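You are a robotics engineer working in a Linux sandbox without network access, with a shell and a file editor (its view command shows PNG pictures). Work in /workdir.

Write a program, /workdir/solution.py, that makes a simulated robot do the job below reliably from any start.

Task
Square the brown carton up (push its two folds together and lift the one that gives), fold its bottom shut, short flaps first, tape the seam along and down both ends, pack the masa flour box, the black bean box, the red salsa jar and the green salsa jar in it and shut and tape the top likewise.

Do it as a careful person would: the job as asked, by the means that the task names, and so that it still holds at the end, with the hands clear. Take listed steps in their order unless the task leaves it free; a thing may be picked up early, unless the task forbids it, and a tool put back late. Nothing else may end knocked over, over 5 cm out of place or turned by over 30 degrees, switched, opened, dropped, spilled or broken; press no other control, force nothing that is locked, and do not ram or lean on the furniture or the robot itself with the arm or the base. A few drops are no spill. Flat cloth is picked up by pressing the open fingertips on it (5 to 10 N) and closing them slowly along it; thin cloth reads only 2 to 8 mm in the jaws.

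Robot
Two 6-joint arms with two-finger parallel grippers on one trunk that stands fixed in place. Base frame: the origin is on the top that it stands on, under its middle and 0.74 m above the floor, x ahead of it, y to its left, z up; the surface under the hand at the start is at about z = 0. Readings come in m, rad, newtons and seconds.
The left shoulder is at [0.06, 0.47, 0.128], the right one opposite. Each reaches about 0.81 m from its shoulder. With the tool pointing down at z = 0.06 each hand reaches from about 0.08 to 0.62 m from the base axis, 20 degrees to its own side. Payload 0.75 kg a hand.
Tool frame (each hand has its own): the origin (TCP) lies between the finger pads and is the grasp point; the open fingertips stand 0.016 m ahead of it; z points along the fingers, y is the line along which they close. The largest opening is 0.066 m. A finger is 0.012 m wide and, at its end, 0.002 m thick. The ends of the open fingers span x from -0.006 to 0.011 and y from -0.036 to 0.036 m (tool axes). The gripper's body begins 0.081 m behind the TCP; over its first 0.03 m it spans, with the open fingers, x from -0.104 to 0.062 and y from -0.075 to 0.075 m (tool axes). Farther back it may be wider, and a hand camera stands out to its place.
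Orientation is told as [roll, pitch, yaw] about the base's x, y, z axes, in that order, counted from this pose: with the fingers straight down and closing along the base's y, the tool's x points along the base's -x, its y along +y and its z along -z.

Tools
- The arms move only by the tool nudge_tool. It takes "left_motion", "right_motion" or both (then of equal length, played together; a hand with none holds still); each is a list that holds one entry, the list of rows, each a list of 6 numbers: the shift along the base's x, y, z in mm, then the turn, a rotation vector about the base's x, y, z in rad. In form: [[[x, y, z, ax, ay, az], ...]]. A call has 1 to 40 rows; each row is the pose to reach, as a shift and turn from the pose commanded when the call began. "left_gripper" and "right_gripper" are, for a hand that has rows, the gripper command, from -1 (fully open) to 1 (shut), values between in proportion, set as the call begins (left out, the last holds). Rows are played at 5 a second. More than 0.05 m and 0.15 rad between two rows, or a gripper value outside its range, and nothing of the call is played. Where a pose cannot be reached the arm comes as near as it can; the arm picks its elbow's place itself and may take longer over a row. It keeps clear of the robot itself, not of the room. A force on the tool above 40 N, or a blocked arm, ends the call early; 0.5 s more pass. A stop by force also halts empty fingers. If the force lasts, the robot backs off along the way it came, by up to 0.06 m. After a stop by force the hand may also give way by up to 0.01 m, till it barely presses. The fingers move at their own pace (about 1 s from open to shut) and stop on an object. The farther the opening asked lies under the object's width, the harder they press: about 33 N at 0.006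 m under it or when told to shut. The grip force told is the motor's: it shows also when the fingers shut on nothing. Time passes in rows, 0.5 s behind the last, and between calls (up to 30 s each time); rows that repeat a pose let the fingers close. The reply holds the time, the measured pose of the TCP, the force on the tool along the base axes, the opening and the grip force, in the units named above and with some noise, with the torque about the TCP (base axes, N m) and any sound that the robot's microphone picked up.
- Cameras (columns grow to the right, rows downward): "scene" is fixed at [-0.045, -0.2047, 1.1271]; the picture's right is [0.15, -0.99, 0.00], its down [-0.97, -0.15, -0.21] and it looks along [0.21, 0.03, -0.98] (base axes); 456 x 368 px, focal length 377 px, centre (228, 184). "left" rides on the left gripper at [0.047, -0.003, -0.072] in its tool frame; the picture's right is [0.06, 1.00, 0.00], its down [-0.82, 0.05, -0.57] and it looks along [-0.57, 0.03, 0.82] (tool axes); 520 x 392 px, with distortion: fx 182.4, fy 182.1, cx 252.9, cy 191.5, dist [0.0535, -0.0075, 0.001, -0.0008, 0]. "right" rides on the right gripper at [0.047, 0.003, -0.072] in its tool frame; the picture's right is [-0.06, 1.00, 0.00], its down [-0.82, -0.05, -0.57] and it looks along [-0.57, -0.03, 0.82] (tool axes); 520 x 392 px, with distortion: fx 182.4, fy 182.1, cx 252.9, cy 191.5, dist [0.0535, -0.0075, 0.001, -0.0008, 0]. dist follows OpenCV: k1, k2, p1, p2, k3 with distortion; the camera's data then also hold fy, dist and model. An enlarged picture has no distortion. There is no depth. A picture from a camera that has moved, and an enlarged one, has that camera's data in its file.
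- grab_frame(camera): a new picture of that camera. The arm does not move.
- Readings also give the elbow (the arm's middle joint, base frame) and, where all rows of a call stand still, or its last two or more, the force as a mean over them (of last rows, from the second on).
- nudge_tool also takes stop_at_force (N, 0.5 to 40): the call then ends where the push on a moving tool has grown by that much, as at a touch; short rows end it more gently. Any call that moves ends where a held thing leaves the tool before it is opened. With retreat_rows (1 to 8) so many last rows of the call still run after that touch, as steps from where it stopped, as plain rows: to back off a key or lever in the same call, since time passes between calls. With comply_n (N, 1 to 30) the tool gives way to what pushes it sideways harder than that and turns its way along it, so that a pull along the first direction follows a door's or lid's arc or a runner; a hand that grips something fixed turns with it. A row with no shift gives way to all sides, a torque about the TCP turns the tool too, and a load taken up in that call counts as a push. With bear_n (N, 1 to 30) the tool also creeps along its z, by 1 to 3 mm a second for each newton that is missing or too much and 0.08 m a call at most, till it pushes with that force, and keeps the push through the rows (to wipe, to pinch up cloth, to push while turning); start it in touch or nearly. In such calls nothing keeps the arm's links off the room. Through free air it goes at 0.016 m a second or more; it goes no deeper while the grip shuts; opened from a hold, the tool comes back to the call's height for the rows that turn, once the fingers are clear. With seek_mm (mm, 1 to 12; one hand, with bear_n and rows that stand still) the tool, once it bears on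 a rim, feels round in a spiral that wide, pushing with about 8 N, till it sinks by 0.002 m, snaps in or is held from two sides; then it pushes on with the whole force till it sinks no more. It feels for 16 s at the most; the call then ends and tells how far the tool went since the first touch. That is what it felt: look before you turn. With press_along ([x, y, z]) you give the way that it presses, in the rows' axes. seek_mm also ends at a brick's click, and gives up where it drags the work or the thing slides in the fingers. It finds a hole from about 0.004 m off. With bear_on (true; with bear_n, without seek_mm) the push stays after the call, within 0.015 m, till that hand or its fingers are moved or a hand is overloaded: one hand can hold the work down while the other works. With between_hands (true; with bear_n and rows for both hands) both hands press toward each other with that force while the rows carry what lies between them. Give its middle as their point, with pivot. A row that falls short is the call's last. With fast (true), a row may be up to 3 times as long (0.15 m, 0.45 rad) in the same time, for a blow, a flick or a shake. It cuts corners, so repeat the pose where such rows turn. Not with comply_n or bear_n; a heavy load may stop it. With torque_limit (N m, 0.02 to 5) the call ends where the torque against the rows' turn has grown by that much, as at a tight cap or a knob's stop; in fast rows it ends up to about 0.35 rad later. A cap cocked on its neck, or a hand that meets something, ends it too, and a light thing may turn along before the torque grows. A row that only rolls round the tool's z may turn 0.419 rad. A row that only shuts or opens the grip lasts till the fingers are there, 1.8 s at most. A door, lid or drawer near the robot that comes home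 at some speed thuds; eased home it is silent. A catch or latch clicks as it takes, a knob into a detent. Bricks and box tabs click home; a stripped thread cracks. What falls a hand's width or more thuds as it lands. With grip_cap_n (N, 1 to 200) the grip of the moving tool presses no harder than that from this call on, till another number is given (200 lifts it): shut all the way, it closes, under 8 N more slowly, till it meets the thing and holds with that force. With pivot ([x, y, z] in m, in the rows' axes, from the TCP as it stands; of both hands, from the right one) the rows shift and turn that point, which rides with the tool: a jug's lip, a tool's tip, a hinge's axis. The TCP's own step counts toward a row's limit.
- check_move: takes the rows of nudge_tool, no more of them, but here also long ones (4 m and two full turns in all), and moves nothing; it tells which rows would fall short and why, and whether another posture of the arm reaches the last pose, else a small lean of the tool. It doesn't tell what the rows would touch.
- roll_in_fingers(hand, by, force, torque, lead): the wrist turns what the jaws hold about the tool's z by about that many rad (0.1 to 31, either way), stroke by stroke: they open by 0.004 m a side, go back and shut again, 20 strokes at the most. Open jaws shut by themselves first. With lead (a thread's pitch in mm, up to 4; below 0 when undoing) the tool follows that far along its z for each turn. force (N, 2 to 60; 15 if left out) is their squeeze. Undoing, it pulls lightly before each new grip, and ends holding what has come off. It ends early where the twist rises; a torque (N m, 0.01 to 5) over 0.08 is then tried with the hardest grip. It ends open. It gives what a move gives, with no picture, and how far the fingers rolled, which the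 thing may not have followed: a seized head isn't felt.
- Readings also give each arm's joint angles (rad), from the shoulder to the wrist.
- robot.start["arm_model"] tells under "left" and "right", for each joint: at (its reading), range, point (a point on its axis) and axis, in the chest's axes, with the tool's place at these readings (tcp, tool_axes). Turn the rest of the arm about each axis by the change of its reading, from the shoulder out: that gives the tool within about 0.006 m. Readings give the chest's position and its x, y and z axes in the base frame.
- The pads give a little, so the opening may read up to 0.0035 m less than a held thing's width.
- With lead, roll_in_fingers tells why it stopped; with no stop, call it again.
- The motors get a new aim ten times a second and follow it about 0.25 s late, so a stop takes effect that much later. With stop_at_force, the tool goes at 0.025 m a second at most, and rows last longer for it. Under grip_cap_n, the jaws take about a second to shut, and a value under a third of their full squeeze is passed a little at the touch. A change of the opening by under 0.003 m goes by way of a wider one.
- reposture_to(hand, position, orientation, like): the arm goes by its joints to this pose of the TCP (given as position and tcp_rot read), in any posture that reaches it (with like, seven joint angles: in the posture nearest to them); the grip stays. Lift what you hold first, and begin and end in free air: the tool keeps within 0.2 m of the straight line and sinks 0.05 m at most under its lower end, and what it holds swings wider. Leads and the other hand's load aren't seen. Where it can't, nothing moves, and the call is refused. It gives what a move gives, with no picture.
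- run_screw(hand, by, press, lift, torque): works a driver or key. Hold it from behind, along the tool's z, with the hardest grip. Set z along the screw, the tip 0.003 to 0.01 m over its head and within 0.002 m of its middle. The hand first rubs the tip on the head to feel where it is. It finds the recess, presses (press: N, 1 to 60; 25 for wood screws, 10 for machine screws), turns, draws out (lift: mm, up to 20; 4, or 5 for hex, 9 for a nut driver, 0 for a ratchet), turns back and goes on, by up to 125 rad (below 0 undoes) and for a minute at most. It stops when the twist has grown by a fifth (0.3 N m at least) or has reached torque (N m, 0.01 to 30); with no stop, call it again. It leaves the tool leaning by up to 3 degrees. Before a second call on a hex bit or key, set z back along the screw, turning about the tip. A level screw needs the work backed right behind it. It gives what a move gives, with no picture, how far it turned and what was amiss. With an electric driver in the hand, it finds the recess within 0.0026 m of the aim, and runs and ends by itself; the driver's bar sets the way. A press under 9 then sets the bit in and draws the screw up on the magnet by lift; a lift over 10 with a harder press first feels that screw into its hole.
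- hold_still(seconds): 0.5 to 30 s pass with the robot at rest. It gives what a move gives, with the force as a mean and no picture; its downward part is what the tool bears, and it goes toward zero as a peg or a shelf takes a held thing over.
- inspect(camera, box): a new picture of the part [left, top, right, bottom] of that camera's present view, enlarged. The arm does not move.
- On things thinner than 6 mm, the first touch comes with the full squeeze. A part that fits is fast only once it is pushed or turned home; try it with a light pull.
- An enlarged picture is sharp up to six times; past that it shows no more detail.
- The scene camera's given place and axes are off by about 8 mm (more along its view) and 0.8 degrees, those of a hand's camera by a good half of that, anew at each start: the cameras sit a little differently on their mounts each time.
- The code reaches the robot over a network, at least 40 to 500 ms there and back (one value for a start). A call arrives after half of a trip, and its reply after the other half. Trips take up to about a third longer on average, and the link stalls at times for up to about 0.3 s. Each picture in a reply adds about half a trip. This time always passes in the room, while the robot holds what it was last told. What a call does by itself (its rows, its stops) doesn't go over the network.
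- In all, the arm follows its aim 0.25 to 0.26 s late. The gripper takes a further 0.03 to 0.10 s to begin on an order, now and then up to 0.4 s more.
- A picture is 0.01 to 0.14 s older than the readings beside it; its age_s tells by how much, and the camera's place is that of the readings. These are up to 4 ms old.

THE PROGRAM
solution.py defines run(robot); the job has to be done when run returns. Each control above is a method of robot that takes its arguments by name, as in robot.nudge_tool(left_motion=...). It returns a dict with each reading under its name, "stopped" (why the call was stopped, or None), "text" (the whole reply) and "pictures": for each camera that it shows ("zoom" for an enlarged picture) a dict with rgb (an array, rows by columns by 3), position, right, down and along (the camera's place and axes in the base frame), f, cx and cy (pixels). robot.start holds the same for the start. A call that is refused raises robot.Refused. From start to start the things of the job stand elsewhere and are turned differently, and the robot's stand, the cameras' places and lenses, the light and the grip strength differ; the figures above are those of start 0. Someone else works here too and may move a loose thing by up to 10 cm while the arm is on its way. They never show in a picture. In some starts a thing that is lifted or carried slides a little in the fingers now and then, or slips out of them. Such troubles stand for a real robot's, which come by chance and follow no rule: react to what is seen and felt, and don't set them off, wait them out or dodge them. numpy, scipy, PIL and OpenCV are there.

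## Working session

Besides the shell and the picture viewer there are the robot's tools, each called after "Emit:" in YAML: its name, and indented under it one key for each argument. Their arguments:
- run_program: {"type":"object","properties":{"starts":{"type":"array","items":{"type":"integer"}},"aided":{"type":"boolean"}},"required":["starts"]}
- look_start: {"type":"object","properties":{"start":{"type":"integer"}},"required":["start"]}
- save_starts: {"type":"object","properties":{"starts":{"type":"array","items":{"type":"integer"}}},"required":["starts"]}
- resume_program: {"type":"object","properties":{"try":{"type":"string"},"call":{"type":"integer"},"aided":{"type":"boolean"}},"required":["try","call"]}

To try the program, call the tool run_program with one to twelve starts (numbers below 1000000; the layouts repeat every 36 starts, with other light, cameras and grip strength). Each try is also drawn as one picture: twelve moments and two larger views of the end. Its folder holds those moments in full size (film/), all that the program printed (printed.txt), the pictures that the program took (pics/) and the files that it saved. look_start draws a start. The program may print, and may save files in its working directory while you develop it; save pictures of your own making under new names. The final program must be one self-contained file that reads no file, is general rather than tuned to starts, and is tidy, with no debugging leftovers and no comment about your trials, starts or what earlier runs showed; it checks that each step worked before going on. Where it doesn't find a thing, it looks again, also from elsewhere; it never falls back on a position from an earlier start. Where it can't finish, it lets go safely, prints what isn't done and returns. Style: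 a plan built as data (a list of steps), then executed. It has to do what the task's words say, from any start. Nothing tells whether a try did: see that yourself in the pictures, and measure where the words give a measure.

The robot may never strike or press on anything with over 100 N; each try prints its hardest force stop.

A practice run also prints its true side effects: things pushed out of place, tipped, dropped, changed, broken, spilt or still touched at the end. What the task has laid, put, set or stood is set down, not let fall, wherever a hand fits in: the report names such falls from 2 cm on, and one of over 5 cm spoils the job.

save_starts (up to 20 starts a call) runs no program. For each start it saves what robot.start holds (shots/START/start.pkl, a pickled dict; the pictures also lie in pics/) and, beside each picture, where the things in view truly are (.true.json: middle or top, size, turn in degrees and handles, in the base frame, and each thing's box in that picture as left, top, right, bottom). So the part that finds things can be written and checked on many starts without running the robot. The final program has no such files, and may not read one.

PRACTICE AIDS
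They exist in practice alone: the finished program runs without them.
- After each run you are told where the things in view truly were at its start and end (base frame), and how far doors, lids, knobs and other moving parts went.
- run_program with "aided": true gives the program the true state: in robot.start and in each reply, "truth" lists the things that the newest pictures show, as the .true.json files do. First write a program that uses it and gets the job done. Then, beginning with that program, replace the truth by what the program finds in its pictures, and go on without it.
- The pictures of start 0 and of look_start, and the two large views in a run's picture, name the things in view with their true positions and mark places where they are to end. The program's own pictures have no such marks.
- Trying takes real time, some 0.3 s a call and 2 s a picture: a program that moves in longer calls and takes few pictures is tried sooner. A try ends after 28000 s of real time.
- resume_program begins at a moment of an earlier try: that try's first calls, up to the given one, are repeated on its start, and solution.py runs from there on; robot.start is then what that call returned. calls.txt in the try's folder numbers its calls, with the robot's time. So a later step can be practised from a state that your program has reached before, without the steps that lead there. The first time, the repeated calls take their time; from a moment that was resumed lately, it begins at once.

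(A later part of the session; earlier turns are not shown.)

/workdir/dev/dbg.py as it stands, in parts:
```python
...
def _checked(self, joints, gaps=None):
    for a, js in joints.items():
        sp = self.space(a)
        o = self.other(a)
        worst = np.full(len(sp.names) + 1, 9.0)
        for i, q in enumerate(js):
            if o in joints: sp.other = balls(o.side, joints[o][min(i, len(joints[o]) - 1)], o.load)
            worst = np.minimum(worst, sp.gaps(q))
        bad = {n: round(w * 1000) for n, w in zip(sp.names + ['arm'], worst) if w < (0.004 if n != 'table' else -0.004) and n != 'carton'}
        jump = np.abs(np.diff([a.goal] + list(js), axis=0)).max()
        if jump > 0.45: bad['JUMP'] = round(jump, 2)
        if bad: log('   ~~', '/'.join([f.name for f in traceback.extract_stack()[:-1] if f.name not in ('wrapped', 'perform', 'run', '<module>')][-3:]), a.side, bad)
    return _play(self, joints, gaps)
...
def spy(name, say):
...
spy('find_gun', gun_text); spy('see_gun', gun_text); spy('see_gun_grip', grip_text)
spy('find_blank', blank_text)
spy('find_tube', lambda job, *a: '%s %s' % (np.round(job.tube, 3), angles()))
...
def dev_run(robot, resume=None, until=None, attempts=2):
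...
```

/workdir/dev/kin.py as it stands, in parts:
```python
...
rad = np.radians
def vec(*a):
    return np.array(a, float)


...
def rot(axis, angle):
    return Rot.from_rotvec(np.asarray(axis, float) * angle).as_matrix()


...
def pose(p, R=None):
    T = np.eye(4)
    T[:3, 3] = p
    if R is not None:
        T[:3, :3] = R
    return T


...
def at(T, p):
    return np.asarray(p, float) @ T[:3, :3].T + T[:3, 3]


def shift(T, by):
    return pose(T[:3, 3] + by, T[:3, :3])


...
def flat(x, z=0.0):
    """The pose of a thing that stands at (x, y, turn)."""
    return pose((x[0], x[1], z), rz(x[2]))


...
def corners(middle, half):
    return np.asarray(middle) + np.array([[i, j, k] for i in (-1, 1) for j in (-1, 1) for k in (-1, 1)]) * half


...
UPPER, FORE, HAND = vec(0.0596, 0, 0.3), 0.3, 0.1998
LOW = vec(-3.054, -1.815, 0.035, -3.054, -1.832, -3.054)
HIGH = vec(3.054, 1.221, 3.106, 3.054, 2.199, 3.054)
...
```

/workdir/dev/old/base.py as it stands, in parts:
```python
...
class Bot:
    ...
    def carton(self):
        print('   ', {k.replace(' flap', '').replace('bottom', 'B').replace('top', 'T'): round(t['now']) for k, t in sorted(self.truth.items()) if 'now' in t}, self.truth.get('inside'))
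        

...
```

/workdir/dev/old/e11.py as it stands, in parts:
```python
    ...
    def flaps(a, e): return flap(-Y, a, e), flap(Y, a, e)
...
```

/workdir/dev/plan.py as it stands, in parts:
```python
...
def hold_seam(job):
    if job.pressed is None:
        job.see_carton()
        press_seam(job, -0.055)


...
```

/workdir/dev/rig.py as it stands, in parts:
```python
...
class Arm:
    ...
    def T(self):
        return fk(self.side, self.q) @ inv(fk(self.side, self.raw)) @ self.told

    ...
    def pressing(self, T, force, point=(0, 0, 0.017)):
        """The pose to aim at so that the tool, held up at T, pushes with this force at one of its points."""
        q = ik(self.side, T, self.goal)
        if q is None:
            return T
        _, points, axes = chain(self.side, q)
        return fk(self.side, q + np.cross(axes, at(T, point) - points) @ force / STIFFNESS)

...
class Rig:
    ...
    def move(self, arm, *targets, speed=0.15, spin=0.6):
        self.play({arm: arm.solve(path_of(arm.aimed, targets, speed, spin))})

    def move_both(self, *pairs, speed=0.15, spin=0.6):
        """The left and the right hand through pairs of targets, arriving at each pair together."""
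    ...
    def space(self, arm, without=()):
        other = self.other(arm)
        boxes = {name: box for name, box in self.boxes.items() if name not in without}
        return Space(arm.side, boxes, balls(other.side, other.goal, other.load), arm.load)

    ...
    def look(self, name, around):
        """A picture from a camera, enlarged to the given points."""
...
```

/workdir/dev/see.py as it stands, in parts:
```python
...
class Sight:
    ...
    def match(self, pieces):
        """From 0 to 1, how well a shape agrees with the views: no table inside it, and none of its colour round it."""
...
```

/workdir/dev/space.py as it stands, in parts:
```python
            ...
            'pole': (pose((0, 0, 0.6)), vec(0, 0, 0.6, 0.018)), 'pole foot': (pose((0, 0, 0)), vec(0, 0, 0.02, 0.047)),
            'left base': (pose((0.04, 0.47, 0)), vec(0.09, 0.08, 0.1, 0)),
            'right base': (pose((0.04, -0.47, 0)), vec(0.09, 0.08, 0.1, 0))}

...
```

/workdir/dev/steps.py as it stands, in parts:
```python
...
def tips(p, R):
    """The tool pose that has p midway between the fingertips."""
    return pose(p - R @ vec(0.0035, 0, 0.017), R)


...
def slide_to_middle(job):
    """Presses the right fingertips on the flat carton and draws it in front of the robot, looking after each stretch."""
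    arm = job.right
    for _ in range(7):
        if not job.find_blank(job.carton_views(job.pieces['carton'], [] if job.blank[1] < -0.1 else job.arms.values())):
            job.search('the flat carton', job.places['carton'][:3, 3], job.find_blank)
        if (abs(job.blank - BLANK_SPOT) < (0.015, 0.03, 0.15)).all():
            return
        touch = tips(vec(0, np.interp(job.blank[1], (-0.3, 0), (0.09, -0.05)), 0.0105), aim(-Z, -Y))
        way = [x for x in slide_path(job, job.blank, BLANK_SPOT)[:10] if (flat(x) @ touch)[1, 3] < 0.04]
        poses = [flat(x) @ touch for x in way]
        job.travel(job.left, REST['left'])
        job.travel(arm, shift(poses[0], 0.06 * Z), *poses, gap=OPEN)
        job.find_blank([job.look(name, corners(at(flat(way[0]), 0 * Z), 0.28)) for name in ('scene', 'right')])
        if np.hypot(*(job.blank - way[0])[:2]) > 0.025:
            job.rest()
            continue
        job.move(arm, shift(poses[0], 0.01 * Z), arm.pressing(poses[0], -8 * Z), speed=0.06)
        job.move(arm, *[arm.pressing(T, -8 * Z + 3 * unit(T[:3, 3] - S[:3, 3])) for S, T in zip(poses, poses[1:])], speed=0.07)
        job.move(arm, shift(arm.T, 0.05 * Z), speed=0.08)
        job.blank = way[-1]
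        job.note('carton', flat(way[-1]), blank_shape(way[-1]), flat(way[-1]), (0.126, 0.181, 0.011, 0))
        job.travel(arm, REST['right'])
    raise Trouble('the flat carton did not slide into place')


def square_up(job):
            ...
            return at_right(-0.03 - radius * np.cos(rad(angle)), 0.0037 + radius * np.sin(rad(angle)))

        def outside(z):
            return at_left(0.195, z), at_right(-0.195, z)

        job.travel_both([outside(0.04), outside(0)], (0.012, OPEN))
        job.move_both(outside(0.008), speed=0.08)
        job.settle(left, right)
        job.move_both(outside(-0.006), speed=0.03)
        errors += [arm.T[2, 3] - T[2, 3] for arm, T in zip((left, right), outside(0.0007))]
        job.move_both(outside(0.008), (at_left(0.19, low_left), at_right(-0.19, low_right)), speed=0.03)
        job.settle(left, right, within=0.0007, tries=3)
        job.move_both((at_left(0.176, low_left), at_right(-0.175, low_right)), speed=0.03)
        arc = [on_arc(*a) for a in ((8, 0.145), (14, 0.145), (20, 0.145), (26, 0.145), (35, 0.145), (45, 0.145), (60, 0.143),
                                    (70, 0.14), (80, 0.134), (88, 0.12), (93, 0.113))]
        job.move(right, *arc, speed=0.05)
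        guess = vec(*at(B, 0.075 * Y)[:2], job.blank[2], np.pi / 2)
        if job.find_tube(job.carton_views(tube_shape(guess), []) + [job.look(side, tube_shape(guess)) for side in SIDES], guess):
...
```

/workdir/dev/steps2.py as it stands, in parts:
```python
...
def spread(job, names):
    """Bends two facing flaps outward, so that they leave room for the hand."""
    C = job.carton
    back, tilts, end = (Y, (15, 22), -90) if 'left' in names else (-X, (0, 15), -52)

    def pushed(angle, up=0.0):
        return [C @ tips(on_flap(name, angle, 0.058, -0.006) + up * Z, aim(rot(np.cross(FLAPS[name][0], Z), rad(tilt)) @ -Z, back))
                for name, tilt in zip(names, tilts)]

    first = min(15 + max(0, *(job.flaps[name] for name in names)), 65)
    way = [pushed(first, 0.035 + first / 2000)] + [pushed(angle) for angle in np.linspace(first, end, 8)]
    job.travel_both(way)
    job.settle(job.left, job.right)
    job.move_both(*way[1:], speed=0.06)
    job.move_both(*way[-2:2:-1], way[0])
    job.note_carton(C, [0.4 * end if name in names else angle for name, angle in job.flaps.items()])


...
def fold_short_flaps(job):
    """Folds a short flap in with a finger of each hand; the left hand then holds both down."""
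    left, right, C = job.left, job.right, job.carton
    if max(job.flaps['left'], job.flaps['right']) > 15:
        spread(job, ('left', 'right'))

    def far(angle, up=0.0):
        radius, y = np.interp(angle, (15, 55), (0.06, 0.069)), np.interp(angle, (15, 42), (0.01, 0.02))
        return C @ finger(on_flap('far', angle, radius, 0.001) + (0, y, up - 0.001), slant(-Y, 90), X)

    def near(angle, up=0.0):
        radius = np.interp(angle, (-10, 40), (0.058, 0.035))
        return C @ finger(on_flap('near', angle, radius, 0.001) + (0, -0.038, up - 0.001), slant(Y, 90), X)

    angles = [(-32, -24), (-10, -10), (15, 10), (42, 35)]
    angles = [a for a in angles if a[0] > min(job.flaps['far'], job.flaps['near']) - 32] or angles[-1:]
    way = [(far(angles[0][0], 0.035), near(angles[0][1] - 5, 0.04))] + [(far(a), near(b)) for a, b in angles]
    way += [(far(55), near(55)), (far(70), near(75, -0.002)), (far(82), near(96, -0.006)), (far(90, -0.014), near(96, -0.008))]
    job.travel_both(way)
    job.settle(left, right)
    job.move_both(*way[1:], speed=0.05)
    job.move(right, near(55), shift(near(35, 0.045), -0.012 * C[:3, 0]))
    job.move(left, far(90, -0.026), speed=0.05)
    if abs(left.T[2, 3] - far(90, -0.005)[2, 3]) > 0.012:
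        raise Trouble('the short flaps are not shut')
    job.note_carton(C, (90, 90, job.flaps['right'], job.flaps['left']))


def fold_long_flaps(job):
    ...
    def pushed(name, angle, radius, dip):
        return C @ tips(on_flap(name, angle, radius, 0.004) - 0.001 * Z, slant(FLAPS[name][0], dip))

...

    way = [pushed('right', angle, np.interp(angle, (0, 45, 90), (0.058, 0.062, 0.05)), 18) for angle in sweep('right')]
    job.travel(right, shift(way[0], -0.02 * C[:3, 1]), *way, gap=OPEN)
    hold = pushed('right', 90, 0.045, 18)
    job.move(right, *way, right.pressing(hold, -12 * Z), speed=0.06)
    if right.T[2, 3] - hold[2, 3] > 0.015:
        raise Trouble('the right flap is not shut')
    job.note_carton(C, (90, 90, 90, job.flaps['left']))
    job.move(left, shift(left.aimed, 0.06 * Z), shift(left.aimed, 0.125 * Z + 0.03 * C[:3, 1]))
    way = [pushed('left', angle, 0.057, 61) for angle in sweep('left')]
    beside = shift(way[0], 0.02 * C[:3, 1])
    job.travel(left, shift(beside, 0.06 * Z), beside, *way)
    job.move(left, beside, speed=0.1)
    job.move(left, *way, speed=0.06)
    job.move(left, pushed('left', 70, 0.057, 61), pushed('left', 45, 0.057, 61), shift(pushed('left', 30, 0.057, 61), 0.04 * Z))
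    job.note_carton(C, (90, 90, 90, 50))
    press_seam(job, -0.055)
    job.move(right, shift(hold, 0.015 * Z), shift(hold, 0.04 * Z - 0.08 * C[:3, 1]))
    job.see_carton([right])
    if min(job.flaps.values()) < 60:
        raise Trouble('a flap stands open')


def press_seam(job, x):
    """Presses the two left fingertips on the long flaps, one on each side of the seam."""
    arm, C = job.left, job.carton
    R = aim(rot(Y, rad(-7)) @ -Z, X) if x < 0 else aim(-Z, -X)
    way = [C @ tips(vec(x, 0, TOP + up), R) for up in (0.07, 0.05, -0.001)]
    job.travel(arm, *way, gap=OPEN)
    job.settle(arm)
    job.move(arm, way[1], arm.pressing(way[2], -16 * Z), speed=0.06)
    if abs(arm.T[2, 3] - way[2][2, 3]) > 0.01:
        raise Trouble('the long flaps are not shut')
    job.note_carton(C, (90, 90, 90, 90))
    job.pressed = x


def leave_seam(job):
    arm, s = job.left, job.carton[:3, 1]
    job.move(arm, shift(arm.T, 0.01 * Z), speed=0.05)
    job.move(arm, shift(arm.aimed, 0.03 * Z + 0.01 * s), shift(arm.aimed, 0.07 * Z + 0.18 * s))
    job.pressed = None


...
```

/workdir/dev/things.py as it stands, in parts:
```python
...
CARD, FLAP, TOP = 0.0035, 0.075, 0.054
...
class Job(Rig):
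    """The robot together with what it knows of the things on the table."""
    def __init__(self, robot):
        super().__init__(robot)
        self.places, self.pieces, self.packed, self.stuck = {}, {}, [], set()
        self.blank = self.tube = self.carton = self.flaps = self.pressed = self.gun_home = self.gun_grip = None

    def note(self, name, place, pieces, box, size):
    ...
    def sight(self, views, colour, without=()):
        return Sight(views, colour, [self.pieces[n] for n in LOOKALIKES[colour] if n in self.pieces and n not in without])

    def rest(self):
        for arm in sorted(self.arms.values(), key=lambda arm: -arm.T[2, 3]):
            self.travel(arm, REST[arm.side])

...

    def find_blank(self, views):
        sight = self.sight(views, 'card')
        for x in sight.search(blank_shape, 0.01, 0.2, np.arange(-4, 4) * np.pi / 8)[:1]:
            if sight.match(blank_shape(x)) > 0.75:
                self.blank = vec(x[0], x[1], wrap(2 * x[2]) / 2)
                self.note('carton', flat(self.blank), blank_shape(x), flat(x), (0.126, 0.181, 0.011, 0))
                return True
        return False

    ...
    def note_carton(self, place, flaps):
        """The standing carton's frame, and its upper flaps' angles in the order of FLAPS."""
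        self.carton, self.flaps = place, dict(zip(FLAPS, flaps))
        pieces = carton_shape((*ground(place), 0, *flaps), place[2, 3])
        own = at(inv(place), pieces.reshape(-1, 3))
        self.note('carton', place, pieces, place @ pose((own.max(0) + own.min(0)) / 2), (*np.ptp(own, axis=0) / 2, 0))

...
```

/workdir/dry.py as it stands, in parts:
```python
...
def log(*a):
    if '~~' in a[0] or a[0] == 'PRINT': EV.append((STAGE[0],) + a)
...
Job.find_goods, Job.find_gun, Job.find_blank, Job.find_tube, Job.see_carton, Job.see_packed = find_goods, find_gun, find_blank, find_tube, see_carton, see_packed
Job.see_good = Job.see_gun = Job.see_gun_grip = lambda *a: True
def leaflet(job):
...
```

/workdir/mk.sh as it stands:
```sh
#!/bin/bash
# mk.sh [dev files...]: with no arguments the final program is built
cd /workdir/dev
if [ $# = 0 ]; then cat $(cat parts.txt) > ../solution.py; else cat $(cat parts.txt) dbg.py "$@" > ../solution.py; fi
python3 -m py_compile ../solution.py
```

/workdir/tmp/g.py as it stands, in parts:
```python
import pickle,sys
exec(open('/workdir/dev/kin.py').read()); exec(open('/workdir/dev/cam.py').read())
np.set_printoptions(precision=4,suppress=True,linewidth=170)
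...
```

View /workdir/runs/060_start0/film.png

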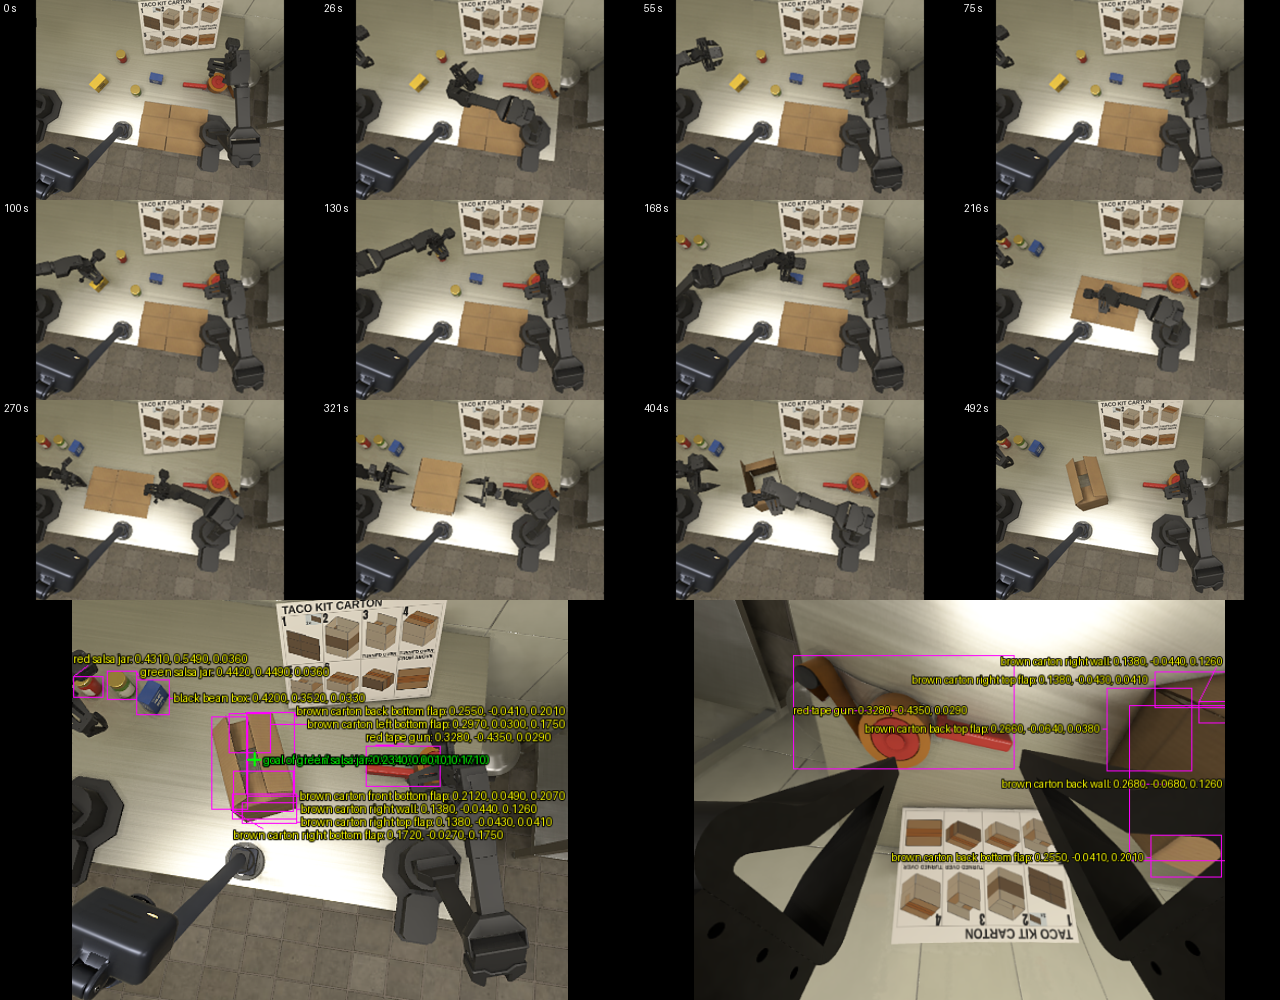

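```bash
cd /workdir && python3 - <<'E'
p='/workdir/dev/steps2.py'; s=open(p).read()
s=s.replace("""    if max(job.flaps['left'], job.flaps['right']) > 15:
        spread(job, ('left', 'right'))
""","""    if job.flaps['right'] > 30:
        return
""")
s=s.replace("""    job.note_carton(C, (90, 90, job.flaps['right'], job.flaps['left']))
""","""    job.note_carton(C, (90, 90, job.flaps['right'], job.flaps['left']))
    job.pressed = True
""")
s=s.replace("""    job.move(left, shift(left.aimed, 0.06 * Z), shift(left.aimed, 0.125 * Z + 0.03 * C[:3, 1]))
""","""    if job.pressed:
        job.move(left, shift(left.aimed, 0.06 * Z), shift(left.aimed, 0.125 * Z + 0.03 * C[:3, 1]))
""")
s=s.replace("""    job.move(left, *way, speed=0.06)
""","""    job.move(left, *way, left.pressing(way[-1], -6 * Z), speed=0.06)
""")
s=s.replace("job.note_carton(C, (90, 90, 90, 50))","job.note_carton(C, (90, 90, 90, 42))")
s=s.replace("""    way = [C @ tips(vec(x, 0, TOP + up), R) for up in (0.07, 0.05, -0.001)]
""","""    aside = FLAP / 2 * (np.sin(rad(job.flaps['right'])) - np.sin(rad(job.flaps['left'])))
    way = [C @ tips(vec(x, y, TOP + up), rot(X, rad(-tilt)) @ R) for y, up, tilt in ((aside, 0.07, 16), (aside, 0.045, 9), (0, -0.001, 0))]
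""")
s=s.replace("job.pressed = x","job.pressed = True").replace("job.pressed = None","job.pressed = False")
s=s.replace("""    first = min(15 + max(0, *(job.flaps[name] for name in names)), 65)
    way = [pushed(first, 0.035 + first / 2000)] + [pushed(angle) for angle in np.linspace(first, end, 8)]
""","""    way = [pushed(20, 0.04)] + [pushed(angle) for angle in np.linspace(20, end, 8)]
""")
open(p,'w').write(s)
p='/workdir/dev/plan.py'; s=open(p).read()
s=s.replace("job.pressed = None","job.pressed = False").replace("if job.pressed is None:","if not job.pressed:")
open(p,'w').write(s)
p='/workdir/dev/things.py'; s=open(p).read()
s=s.replace("self.flaps = self.pressed = self.gun_home = self.gun_grip = None\n","self.flaps = self.gun_home = self.gun_grip = None\n        self.pressed = False\n")
open(p,'w').write(s)
p='/workdir/dev/steps.py'; s=open(p).read()
s=s.replace("""        job.find_blank([job.look(name, corners(at(flat(way[0]), 0 * Z), 0.28)) for name in ('scene', 'right')])
        if np.hypot(*(job.blank - way[0])[:2]) > 0.025:
            job.rest()
            continue
""","""        if not job.still_there(arm, 'carton'):
            job.rest()
            continue
""")
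s=s.replace("""        job.move_both(outside(-0.006), speed=0.03)
""","""        job.move_both([arm.pressing(T, -7 * Z) for arm, T in zip((left, right), outside(-0.002))], speed=0.03)
""")
open(p,'w').write(s)
p='/workdir/dev/things.py'; s=open(p).read()
s=s.replace('''    def find_blank(self, views):''','''    def still_there(self, arm, name):
        """Looks whether the carton is where it was last seen."""
        pieces = self.pieces[name]
        around = corners(pieces.mean((0, 1)), 0.25)
        return self.sight([self.look(camera, around) for camera in ('scene', arm.side)], 'card').match(pieces) > 0.7

    def find_blank(self, views):''')
open(p,'w').write(s)
p='/workdir/dev/kin.py'; s=open(p).read()
s=s.replace("LOW = vec(-3.054, -1.815, 0.035,","LOW = vec(-3.054, -1.815, 0.3,")
open(p,'w').write(s)
p='/workdir/dev/dbg.py'; s=open(p).read()
s=s.replace("spy('find_blank', blank_text)","spy('find_blank', blank_text); spy('still_there', blank_text)")
s=s.replace("""        if bad: log(""","""        names = [f.name for f in traceback.extract_stack()]
        if {'pick', 'carry'} & set(names): bad = {n: w for n, w in bad.items() if w > -10 and n != 'table' and w < 0}
        if 'square_up' in names: bad.pop('table', 0)
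        if {'take_gun', 'put_gun_back'} & set(names): bad = {n: w for n, w in bad.items() if n not in ('gun', 'handle', 'table')}
        if bad.get('arm', -99) > -10: del bad['arm']
        if bad: log(""")
open(p,'w').write(s)
p='/workdir/dry.py'; s=open(p).read()
s=s.replace("Job.see_good = ","Job.still_there = Job.see_good = ")
open(p,'w').write(s)
E
JIT=1 ./dry.py 0 9 17 6 12 15; cat > dev/go.py <<'E'


def run(robot):
    dev_run(robot, ('060_start0', 179))
E
./mk.sh go.py
```

```text
0 calls 312 time 824 5:crease_short_flaps/move:r:JUMP=0.48
9 calls 317 time 843 7:leave_seam/move:l:pole=3 16:leave_seam/move:l:pole=4
17 calls 332 time 872 4:stand_up/move:l:left base=-6 4:stand_up/move:r:handle=-1 7:leave_seam/move:l:pole=-3 16:guide/move:r:leaflet=0
6 calls 343 time 903 3:square_up/move:l:left base=-11 4:watch/trav:l:left base=-2 4:travel_both/trav:l:left base=-4 4:stand_up/move:l:left base=-22 15:travel_both/trav:r:pole=1 15:fold_short_flaps/move:r:pole=2 16:guide/move:r:leaflet=3 16:leave_seam/move:l:pole=-3
12 calls 320 time 852 4:stand_up/move:r:handle=2
15 calls 328 time 867 4:stand_up/move:r:handle=4
[0, 59, 71, 172, 258, 289, 333, 396, 483, 495, 534, 595, 624, 651, 678, 705, 761, 848, 861]
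```

```bash
cd /workdir && python3 - <<'E'
p='/workdir/dev/space.py'; s=open(p).read()
s=s.replace("""            'left base': (pose((0.04, 0.47, 0)), vec(0.09, 0.08, 0.1, 0)),
            'right base': (pose((0.04, -0.47, 0)), vec(0.09, 0.08, 0.1, 0))}""","""            'left base': (pose((0.03, 0.47, 0)), vec(0.03, 0, 0.05, 0.08)),
            'right base': (pose((0.03, -0.47, 0)), vec(0.03, 0, 0.05, 0.08))}""")
open(p,'w').write(s)
p='/workdir/dev/steps2.py'; s=open(p).read()
s=s.replace("""    arm, s = job.left, job.carton[:3, 1]
    job.move(arm, shift(arm.T, 0.01 * Z), speed=0.05)
    job.move(arm, shift(arm.aimed, 0.03 * Z + 0.01 * s), shift(arm.aimed, 0.07 * Z + 0.18 * s))
""","""    arm, start = job.left, job.left.T
    job.move(arm, shift(start, 0.01 * Z), speed=0.05)
    job.move(arm, *[shift(start, job.carton[:3, :3] @ by) for by in ((0, 0.01, 0.04), (0.018, 0.07, 0.055), (0.03, 0.18, 0.08))])
""")
open(p,'w').write(s)
E
./mk.sh go.py
```

```text
(no output)
```

Emit:
resume_program:
  try: "060_start0"
  call: 179
  aided: true

```text
start 0: the program ran to its end; ended at 461 s after 39 calls; force stops 0; side effects: none; picture: runs/061_start0/film.png
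truly, at the start (base frame, m): masa flour box middle [0.235, 0.176, 0.038], turned 149.0 degrees; brown carton inside top [0.012, -0.191, 0.079], turned -89.0 degrees; black bean box middle [0.312, -0.132, 0.033], turned 86.0 degrees; red salsa jar middle [0.41, 0.084, 0.036], turned 130.0 degrees; green salsa jar middle [0.223, -0.033, 0.036], turned 179.0 degrees; red tape gun middle [0.328, -0.435, 0.029], turned -87.0 degrees; brown carton back top flap middle [0.147, -0.339, 0.011], turned to 0.0 degrees (shut 90.0, open 0.0); brown carton back wall middle [0.058, -0.34, 0.011], turned to 178.0 degrees (shut 90.0, open 0.0); brown carton front top flap middle [0.145, -0.189, 0.002], turned to 0.0 degrees (shut 90.0, open 0.0); brown carton left top flap middle [0.141, -0.159, 0.008], turned to 0.0 degrees (shut 90.0, open 0.0); brown carton back bottom flap middle [-0.031, -0.341, 0.011], turned to 0.0 degrees (shut 90.0, open 0.0); carton leaflet middle [0.603, -0.216, 0.133], turned -76.0 degrees; brown carton left wall middle [0.056, -0.16, 0.008], turned to 2.0 degrees (shut 90.0, open 0.0)
truly, at the end (base frame, m): brown carton middle [0.19, 0.077, 0.127], turned -153.0 degrees; masa flour box middle [0.399, 0.643, 0.038], turned -153.0 degrees; brown carton inside top [0.226, 0.009, 0.171], turned -153.0 degrees; black bean box middle [0.42, 0.352, 0.033], turned 163.0 degrees; red salsa jar middle [0.431, 0.549, 0.036], turned -177.0 degrees; green salsa jar middle [0.442, 0.451, 0.036], turned -111.0 degrees; red tape gun middle [0.328, -0.435, 0.029], turned -87.0 degrees; brown carton front bottom flap middle [0.19, 0.078, 0.215], turned to -1.5 degrees (shut 90.0, open 0.0); brown carton left bottom flap middle [0.288, 0.042, 0.193], turned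 to 58.9 degrees (shut 90.0, open 0.0); brown carton left wall middle [0.318, 0.056, 0.127], turned to 87.2 degrees (shut 90.0, open 0.0); brown carton back bottom flap middle [0.255, -0.063, 0.215], turned to 0.0 degrees (shut 90.0, open 0.0); brown carton front top flap middle [0.19, 0.077, 0.038], turned to 0.0 degrees (shut 90.0, open 0.0); brown carton back wall middle [0.255, -0.063, 0.127], turned to 92.8 degrees (shut 90.0, open 0.0); brown carton left top flap middle [0.318, 0.056, 0.042], turned to 0.0 degrees (shut 90.0, open 0.0); brown carton right bottom flap middle [0.157, -0.029, 0.194], turned to 57.2 degrees (shut 90.0, open 0.0); brown carton right wall middle [0.128, -0.042, 0.127], turned to 87.2 degrees (shut 90.0, open 0.0)
truly, parts that move: brown carton back top flap turns from 90 (shut) to 0 (open) degrees: 0 at the start, 0 to 1.7 on the way, 1.4 at the end; brown carton back wall turns from 90 (shut) to 0 (open) degrees: 178 at the start, 45 to 178 on the way, 92.8 at the end; brown carton front top flap turns from 90 (shut) to 0 (open) degrees: 0 at the start, -0.3 to 1.1 on the way, 0 at the end; brown carton left top flap turns from 90 (shut) to 0 (open) degrees: 0 at the start, 0 to 0 on the way, 0 at the end; brown carton back bottom flap turns from 90 (shut) to 0 (open) degrees: 0 at the start, 0 to 0 on the way, 0 at the end; brown carton left wall turns from 90 (shut) to 0 (open) degrees: 2 at the start, 2 to 135 on the way, 87.2 at the end; brown carton front bottom flap turns from 90 (shut) to 0 (open) degrees: 0 at the start, -2.6 to 0.1 on the way, -1.5 at the end; brown carton left bottom flap turns from 90 (shut) to 0 (open) degrees: 0 at the start, 0 to 105.2 on the way, 58.9 at the end
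Could not shut the bottom: the short flaps are not shut.
Could not shut the bottom: the short flaps are not shut.
Not done: shut the bottom 218
```

```bash
cd /workdir && cut -c1-230 runs/061_start0/log.txt | head -24
```

```text
[179 0s] STAGE 6 shut the bottom cpu 0
[180 379s]     carton_views/watch/travel R [0.053, -0.1, 0.422] err [0.8, 0.1, -1.0] F [-1.0, -3.6, -4.3] gap 65.9
[181 381s]     watch/travel/anchor R [0.112, -0.097, 0.364] err [-0.4, -0.3, -0.2] F [-1.7, -4.4, -5.4] gap 65.9
[182 383s]     carton_views/watch/travel R [0.174, -0.145, 0.322] err [-0.3, 0.3, 0.0] F [-2.6, -4.6, -6.4] gap 65.9
[183 390s]     carton_views/watch/travel L [0.172, 0.174, 0.321] err [-0.3, 0.0, 0.5] F [3.1, -4.2, 3.9] gap 65.8
[186 390s] SEE see_carton None [0.96] cpu 1.3 [231.8, 9.6] 25.3 flaps [46, 51, 0, 1] TRUE [230.5, 9.5, 127.0, 25.2] backW=88 leftB=48 leftW=92 rightB=49 rightW=92
[187 396s]     fold_short_flaps/travel_both/travel R [0.125, -0.079, 0.28] err [1.3, 0.2, -0.4] F [-1.8, -9.8, -6.2] gap 65.9
[188 399s]     fold_short_flaps/travel_both/travel L [0.281, 0.04, 0.282] err [1.4, 0.8, -0.0] F [-7.1, 11.9, -8.2] gap 65.8
[189 400s]     dev_run/fold_short_flaps/settle L [0.281, 0.04, 0.281] err [0.7, 0.2, -0.7] F [-5.0, 10.0, -6.0] gap 65.8
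[190 404s]     dev_run/fold_short_flaps/move_both L [0.228, 0.026, 0.183] err [1.3, 0.7, 6.8] F [4.5, -8.9, 6.3] gap 65.8 R [0.152, -0.066, 0.182] err [-0.0, 0.4, 3.6] F [-1.4, 0.1, 5.9] gap 65.7
[191 406s]     dev_run/fold_short_flaps/move R [0.13, -0.078, 0.266] err [1.4, -0.3, 0.7] F [0.8, -1.3, -4.5] gap 65.8
[192 408s]     dev_run/fold_short_flaps/move L [0.229, 0.026, 0.172] err [2.0, 0.5, 7.6] F [3.4, -7.3, 8.8] gap 65.8
[192 408s] PRINT Could not shut the bottom: the short flaps are not shut.
[193 409s]     dev_run/back_off/anchor L [0.229, 0.026, 0.177] err [0.4, -0.3, 5.3] F [0.5, 1.2, -1.0] gap 65.2
[194 410s]     dev_run/back_off/anchor R [0.13, -0.078, 0.269] err [-0.2, -0.5, 1.7] F [0.0, -1.4, -4.7] gap 65.8
[195 412s]     back_off/release/grip L [0.229, 0.026, 0.179] err [0.4, -0.1, 7.7] F [1.2, -3.1, 2.9] gap 65.3
[196 413s]     dev_run/back_off/move L [0.229, 0.026, 0.232] err [1.0, 0.1, 0.0] F [-4.1, 10.7, -4.8] gap 65.8
[197 415s]     back_off/release/grip R [0.13, -0.078, 0.27] err [0.3, -0.5, 3.2] F [-0.4, 0.1, -3.2] gap 65.8
[198 417s]     dev_run/back_off/move R [0.13, -0.078, 0.327] err [0.8, 0.0, -0.4] F [-1.3, -9.4, -7.8] gap 65.8
[199 420s]     back_off/rest/travel R [0.219, -0.411, 0.259] err [-0.6, 0.3, 0.8] F [2.1, 3.3, 4.6] gap 65.8
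[200 424s]     back_off/rest/travel L [0.253, 0.351, 0.271] err [-1.1, -0.3, 1.0] F [3.1, -3.8, 3.8] gap 65.8
[201 426s]     carton_views/watch/travel L [0.175, 0.168, 0.321] err [-0.7, -1.2, 0.7] F [0.9, 5.3, -3.9] gap 65.8
[202 429s]     carton_views/watch/travel R [0.175, -0.15, 0.321] err [-1.0, -0.1, -0.1] F [-0.8, -5.8, -4.7] gap 65.8
[205 429s] SEE see_carton None [0.96] cpu 1.1 [227.9, 9.6] 26.9 flaps [48, 58, 0, 0] TRUE [225.5, 8.5, 127.0, 26.9] backW=91 leftB=57 leftW=89 rightB=55 rightW=89
```

```bash
cd /workdir && python3 - <<'E'
p='/workdir/dev/steps2.py'; s=open(p).read()
s=s.replace("if abs(left.T[2, 3] - far(90, -0.005)[2, 3]) > 0.012:","if left.T[2, 3] > far(90, 0.005)[2, 3]:")
open(p,'w').write(s)
E
./mk.sh go.py
```

```text
(no output)
```

Emit:
resume_program:
  try: "060_start0"
  call: 179
  aided: true

```text
start 0: the program ran to its end; ended at 572 s after 85 calls; force stops 0; side effects: kit gun is still touched; picture: runs/062_start0/film.png
truly, at the start (base frame, m): masa flour box middle [0.235, 0.176, 0.038], turned 149.0 degrees; brown carton inside top [0.012, -0.191, 0.079], turned -89.0 degrees; black bean box middle [0.312, -0.132, 0.033], turned 86.0 degrees; red salsa jar middle [0.41, 0.084, 0.036], turned 130.0 degrees; green salsa jar middle [0.223, -0.033, 0.036], turned 179.0 degrees; red tape gun middle [0.328, -0.435, 0.029], turned -87.0 degrees; brown carton back top flap middle [0.147, -0.339, 0.011], turned to 0.0 degrees (shut 90.0, open 0.0); brown carton back wall middle [0.058, -0.34, 0.011], turned to 178.0 degrees (shut 90.0, open 0.0); brown carton front top flap middle [0.145, -0.189, 0.002], turned to 0.0 degrees (shut 90.0, open 0.0); brown carton left top flap middle [0.141, -0.159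, 0.008], turned to 0.0 degrees (shut 90.0, open 0.0); brown carton back bottom flap middle [-0.031, -0.341, 0.011], turned to 0.0 degrees (shut 90.0, open 0.0); carton leaflet middle [0.603, -0.216, 0.133], turned -76.0 degrees; brown carton left wall middle [0.056, -0.16, 0.008], turned to 2.0 degrees (shut 90.0, open 0.0)
truly, at the end (base frame, m): masa flour box middle [0.399, 0.643, 0.038], turned -153.0 degrees; brown carton inside top [0.186, -0.059, 0.171], turned -174.0 degrees; black bean box middle [0.42, 0.352, 0.033], turned 163.0 degrees; red salsa jar middle [0.431, 0.549, 0.036], turned -177.0 degrees; green salsa jar middle [0.442, 0.451, 0.036], turned -111.0 degrees; brown carton front bottom flap middle [0.181, -0.012, 0.202], turned to 50.2 degrees (shut 90.0, open 0.0); red tape gun middle [0.436, 0.082, 0.277], turned -163.0 degrees; brown carton right bottom flap middle [0.118, -0.067, 0.175], turned to 87.0 degrees (shut 90.0, open 0.0); brown carton left bottom flap middle [0.254, -0.052, 0.175], turned to 87.0 degrees (shut 90.0, open 0.0); brown carton back bottom flap middle [0.191, -0.106, 0.201], turned to 50.4 degrees (shut 90.0, open 0.0); brown carton right wall middle [0.08, -0.071, 0.126], turned to 89.9 degrees (shut 90.0, open 0.0); brown carton left wall middle [0.292, -0.047, 0.126], turned to 89.9 degrees (shut 90.0, open 0.0); brown carton back wall middle [0.194, -0.135, 0.126], turned to 90.1 degrees (shut 90.0, open 0.0); brown carton front top flap middle [0.177, 0.017, 0.038], turned to 0.8 degrees (shut 90.0, open 0.0); brown carton right top flap middle [0.08, -0.071, 0.041], turned to 0.1 degrees (shut 90.0, open 0.0); brown carton left top flap middle [0.292, -0.047, 0.041], turned to 0.0 degrees (shut 90.0, open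 0.0)
truly, parts that move: brown carton back top flap turns from 90 (shut) to 0 (open) degrees: 0 at the start, 0 to 16.2 on the way, 14.9 at the end; brown carton back wall turns from 90 (shut) to 0 (open) degrees: 178 at the start, 88.2 to 178 on the way, 90.1 at the end; brown carton front top flap turns from 90 (shut) to 0 (open) degrees: 0 at the start, -0.2 to 3.4 on the way, 0.8 at the end; brown carton left top flap turns from 90 (shut) to 0 (open) degrees: 0 at the start, 0 to 0 on the way, 0 at the end; brown carton back bottom flap turns from 90 (shut) to 0 (open) degrees: 0 at the start, 0 to 90.9 on the way, 50.4 at the end; brown carton left wall turns from 90 (shut) to 0 (open) degrees: 2 at the start, 2 to 91.8 on the way, 89.9 at the end; brown carton right wall turns from 90 (shut) to 0 (open) degrees: 91.8 at the start, 89.9 to 91.8 on the way, 89.9 at the end; brown carton right bottom flap turns from 90 (shut) to 0 (open) degrees: 49.3 at the start, 49.3 to 101.8 on the way, 87 at the end
Could not tape the bottom: the tape does not stick.
Could not back off: the tape gun does not lie in its place.
Could not tape the bottom: the tape does not stick.
Could not back off: the right arm cannot reach [0.429 0.084 0.351].
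Not done: tape the bottom 264
```

```bash
cd /workdir && cut -c1-230 runs/062_start0/log.txt | sed -n 13,80p | sed 's/dev_run.//; s/ gap 65..//'
```

```text
[193 418s]     fold_long_flaps/move R [0.25, -0.03, 0.191] err [0.3, 4.5, 21.5] F [2.2, 4.5, 11.7] gap 66.3
[194 420s]     fold_long_flaps/move L [0.215, 0.053, 0.291] err [1.2, 0.8, 2.5] F [0.6, 0.9, -4.2]
[195 422s]     fold_long_flaps/travel L [0.177, 0.127, 0.303] err [0.4, 0.5, 1.0] F [2.2, -6.0, 3.9]
[196 424s]     fold_long_flaps/move L [0.177, 0.127, 0.243] err [0.7, 0.6, 1.6] F [2.9, -3.5, 3.3]
[197 428s]     fold_long_flaps/move L [0.222, 0.029, 0.195] err [1.4, -5.2, 19.8] F [-0.9, -2.0, 14.3]
[198 430s]     fold_long_flaps/move L [0.208, 0.06, 0.286] err [-0.2, 0.6, 2.5] F [0.3, -1.4, -4.2]
[199 434s]     fold_long_flaps/press_seam/travel L [0.169, -0.002, 0.271] err [-1.3, -1.1, 4.7] F [0.3, 0.2, 3.7]
[200 435s]     fold_long_flaps/press_seam/settle L [0.17, -0.0, 0.262] err [0.1, 0.5, -4.2] F [-0.3, 0.0, 2.6]
[201 436s]     fold_long_flaps/press_seam/settle L [0.171, 0.0, 0.264] err [0.7, 0.9, -2.1] F [-2.0, 10.6, -4.7]
[202 439s]     fold_long_flaps/press_seam/move L [0.177, -0.014, 0.192] err [0.7, 1.4, 17.6] F [-2.8, 8.6, 13.2]
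[202 439s]    ~~ fold_long_flaps/move right {'arm': -10}
[203 441s]     fold_long_flaps/move R [0.285, -0.103, 0.228] err [-0.2, 0.4, -0.1] F [7.6, 4.8, -1.4] gap 66.3
[204 446s]     carton_views/watch/travel R [0.175, -0.152, 0.317] err [-0.2, -0.2, 1.5] F [2.7, 5.1, 5.2] gap 66.3
[206 446s] SEE see_carton None [0.91] cpu 1.0 [242.0, -11.0] 26.0 flaps [91, 92, 96, 97] TRUE [240.5, -11.5, 125.0, 25.7] backB=90 backT=15 backW=88 frontB=90 frontT=3 leftB=90 leftW=92 rightB=90 rightW=92
[206 446s] STAGE 7 tape the bottom cpu 3
[207 453s]     take_gun/travel R [0.308, -0.402, 0.107] err [0.4, -0.0, 0.7] F [0.5, 0.8, 3.6] gap 50.2
[209 453s] SEE see_gun True [0.72, 0.88] cpu 0.1 [0.278, -0.576, -1.521] err at grip [-2.6, -1.8, 0.0] -0.1
[210 456s]     take_gun/move R [0.307, -0.4, 0.067] err [0.6, -0.7, 1.3] F [1.6, -0.8, 3.2] gap 50.2
[211 457s]     take_gun/settle R [0.307, -0.398, 0.065] err [0.2, 1.2, -0.7] F [2.1, 0.8, 2.1] gap 50.2
[212 458s]     take_gun/move R [0.306, -0.397, 0.025] err [-0.1, 2.1, -0.6] F [0.4, 1.6, 3.2] gap 50.2
[213 461s]     take_gun/grip R [0.306, -0.398, 0.024] err [-0.5, 1.6, -2.0] F [5.1, -0.7, 6.1] gap 21.7
[214 464s]     take_gun/move R [0.312, -0.514, 0.182] err [-0.1, 0.3, -3.1] F [-5.1, 5.8, -4.4] gap 21.7
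[215 468s]     take_gun/move R [0.356, -0.112, 0.322] err [0.5, 1.5, -3.4] F [-8.6, -4.4, -6.5] gap 21.7
[216 468s] SEE see_gun_grip None [] cpu 0.0 grip [-175.0, 37.0, -4.0] alpha 90.0 TRUE handle (-234, 37, 0)~[-231.3, 36.3, 3.8] centre (-141, 55, 0)~[-137.5, 54.2, 1.9]
[217 473s]     tape/guide/move R [0.437, 0.082, 0.286] err [1.9, 1.4, -4.6] F [-16.2, -13.0, -6.5] gap 21.7
[218 474s]     tape/settle R [0.434, 0.08, 0.296] err [-0.9, -0.5, 5.8] F [18.0, 15.5, -2.0] gap 21.7
[219 476s]     tape/settle R [0.436, 0.081, 0.283] err [0.8, 0.5, -7.0] F [2.2, 3.8, -1.1] gap 21.7
[220 478s]     lay/dab/move R [0.431, 0.078, 0.283] err [1.3, 0.1, -7.1] F [-15.9, -12.5, -6.2] gap 21.8
[221 481s]     lay/dab/move R [0.434, 0.073, 0.287] err [2.0, -0.5, -7.1] F [-16.0, -12.0, -6.8] gap 21.8
[222 484s]     lay/dab/move R [0.43, 0.083, 0.28] err [3.5, -1.7, -6.0] F [-6.6, -6.3, -4.8] gap 21.8
[223 487s]     lay/dab/move R [0.432, 0.077, 0.301] err [2.3, -0.6, -7.0] F [-14.5, -13.9, -7.3] gap 21.8
[224 489s]     lay/dab/move R [0.434, 0.073, 0.305] err [2.4, -1.0, -7.0] F [-15.7, -14.1, -6.8] gap 21.8 !! ['heard: rip']
[225 492s]     lay/dab/move R [0.433, 0.077, 0.319] err [3.1, -0.5, -6.1] F [-16.0, -13.8, -8.3] gap 21.8
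[226 494s]     lay/dab/move R [0.436, 0.073, 0.322] err [3.5, -0.7, -7.0] F [-16.2, -14.1, -8.7] gap 21.8
[227 497s]     lay/dab/move R [0.43, 0.083, 0.315] err [3.1, -0.9, -6.9] F [-15.3, -13.8, -8.7] gap 21.8
[227 497s] PRINT Could not tape the bottom: the tape does not stick.
[228 498s]     back_off/anchor L [0.177, -0.014, 0.2] err [-0.1, 0.9, 7.7] F [-1.3, 0.3, 0.7]
[229 500s]     back_off/anchor R [0.43, 0.083, 0.314] err [0.2, -0.4, -0.5] F [-2.7, -0.6, -1.5] gap 21.8
[230 501s]     back_off/move R [0.431, 0.083, 0.339] err [0.9, -0.3, -5.5] F [-14.4, -12.1, -8.1] gap 21.8
[231 501s] SEE see_gun_grip None [] cpu 0.0 grip [-175.0, 37.0, -4.0] alpha 90.0 TRUE handle (-234, 37, 0)~[-224.6, 33.7, 8.4] centre (-141, 55, 0)~[-132.5, 53.1, -2.9]
[232 507s]     back_off/put_gun_back/move R [0.312, -0.515, 0.186] err [0.1, -0.1, -0.1] F [-4.8, 5.5, -1.2] gap 21.7 !! ['heard: snap']
[233 512s]     back_off/put_gun_back/move R [0.305, -0.4, 0.027] err [-1.0, -0.8, -0.5] F [1.0, -0.9, 3.2] gap 21.3
[234 513s]     put_gun_back/release/grip R [0.306, -0.4, 0.026] err [-0.4, -0.3, -1.4] F [1.4, -0.2, 2.9] gap 49.8
[235 515s]     back_off/put_gun_back/move R [0.307, -0.399, 0.106] err [0.4, 0.2, -0.6] F [-1.4, 0.0, -4.5] gap 49.8
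[237 515s] SEE see_gun False [0.69] cpu 0.2 [0.278, -0.576, -1.521] err at grip [-9.1, -0.2, 0.0] 0.9
[237 515s] PRINT Could not back off: the tape gun does not lie in its place.
[238 518s]     take_gun/travel R [0.308, -0.399, 0.107] err [1.5, 0.7, 1.4] F [3.4, -0.3, 2.3] gap 49.8
[240 518s] SEE see_gun False [0.69] cpu 0.1 [0.278, -0.576, -1.521] err at grip [-9.1, -0.2, 0.0] 0.9
[241 523s]     take_gun/search/travel R [0.219, -0.412, 0.258] err [-0.2, 0.0, 0.6] F [-0.3, 0.7, -4.9] gap 49.8
[243 526s]     take_gun/search/travel R [0.27, -0.301, 0.3] err [0.4, -1.1, 0.1] F [-3.3, -4.3, -6.2] gap 66.0
[245 529s]     take_gun/search/travel R [0.219, -0.411, 0.258] err [-0.2, 0.5, 0.4] F [1.2, 2.7, 4.6] gap 66.0
[245 529s] SEE find_gun True [0.89, 0.78] cpu 0.3 [0.277, -0.586, -1.525] err at grip [0.6, -0.8, 0.0] 0.6
[246 533s]     take_gun/travel R [0.306, -0.41, 0.106] err [0.0, -0.4, 0.2] F [1.5, 0.0, 4.0] gap 49.7
[248 533s] SEE see_gun True [0.71, 0.88] cpu 0.2 [0.276, -0.583, -1.527] err at grip [-2.3, -1.7, 0.0] 0.5
[249 536s]     take_gun/move R [0.305, -0.407, 0.067] err [-0.1, -0.8, 0.8] F [0.2, -1.2, 2.9] gap 49.7
[250 537s]     take_gun/move R [0.305, -0.406, 0.027] err [-0.6, -0.1, 0.7] F [1.9, -0.4, 2.6] gap 49.7
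[251 540s]     take_gun/grip R [0.304, -0.406, 0.026] err [-1.0, 0.0, 0.2] F [-1.9, -1.0, 3.2] gap 21.9
[252 543s]     take_gun/move R [0.309, -0.522, 0.184] err [-1.5, -0.4, -1.5] F [-4.9, 5.8, -3.7] gap 21.9
[253 547s]     take_gun/move R [0.354, -0.112, 0.322] err [-1.2, 1.3, -3.1] F [-9.8, -4.0, -5.6] gap 21.9
[254 547s] SEE see_gun_grip None [] cpu 0.0 grip [-175.0, 37.0, -4.0] alpha 90.0 TRUE handle (-234, 37, 0)~[-232.1, 37.8, 2.0] centre (-141, 55, 0)~[-139.2, 54.7, 0.1]
[255 552s]     tape/guide/move R [0.435, 0.081, 0.285] err [0.2, 0.8, -5.3] F [-16.1, -13.2, -7.8] gap 21.9
[256 553s]     tape/settle R [0.435, 0.081, 0.292] err [-0.7, 0.1, 1.2] F [0.6, 2.1, -8.8] gap 21.9
[257 556s]     lay/dab/move R [0.431, 0.078, 0.29] err [1.6, -0.4, -0.5] F [-15.0, -12.9, -6.0] gap 21.9
[258 558s]     lay/dab/move R [0.434, 0.073, 0.294] err [1.8, -0.7, -0.5] F [-15.6, -12.2, -7.4] gap 21.9
[259 561s]     lay/dab/move R [0.43, 0.083, 0.286] err [2.8, -1.1, -0.9] F [-16.3, -13.5, -7.1] gap 21.9
[260 564s]     lay/dab/move R [0.431, 0.077, 0.325] err [1.3, -1.4, -0.9] F [-13.4, -11.9, -7.7] gap 21.9
[261 567s]     lay/dab/move R [0.433, 0.073, 0.329] err [1.4, -1.0, 0.0] F [-16.4, -13.8, -7.8] gap 21.9
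[262 569s]     lay/dab/move R [0.43, 0.083, 0.321] err [2.9, -1.2, -0.6] F [-15.2, -14.1, -7.9] gap 21.9
```

```bash
cd /workdir && ls runs/062_start0/pics/*.png | tr '\n' ' '; ./mont.py 062 zoom 4 480 4:12
```

```text
runs/062_start0/pics/223_zoom.png runs/062_start0/pics/224_zoom.png runs/062_start0/pics/225_zoom.png runs/062_start0/pics/247_zoom.png runs/062_start0/pics/248_zoom.png runs/062_start0/pics/250_zoom.png runs/062_start0/pics/251_zoom.png runs/062_start0/pics/259_zoom.png runs/062_start0/pics/275_zoom.png runs/062_start0/pics/280_zoom.png runs/062_start0/pics/281_zoom.png runs/062_start0/pics/283_zoom.png runs/062_start0/pics/284_zoom.png runs/062_start0/pics/287_zoom.png runs/062_start0/pics/289_zoom.png runs/062_start0/pics/292_zoom.png runs/062_start0/pics/293_zoom.png runs/062_start0/pics/299_zoom.png /workdir/runs/062_start0 8
```

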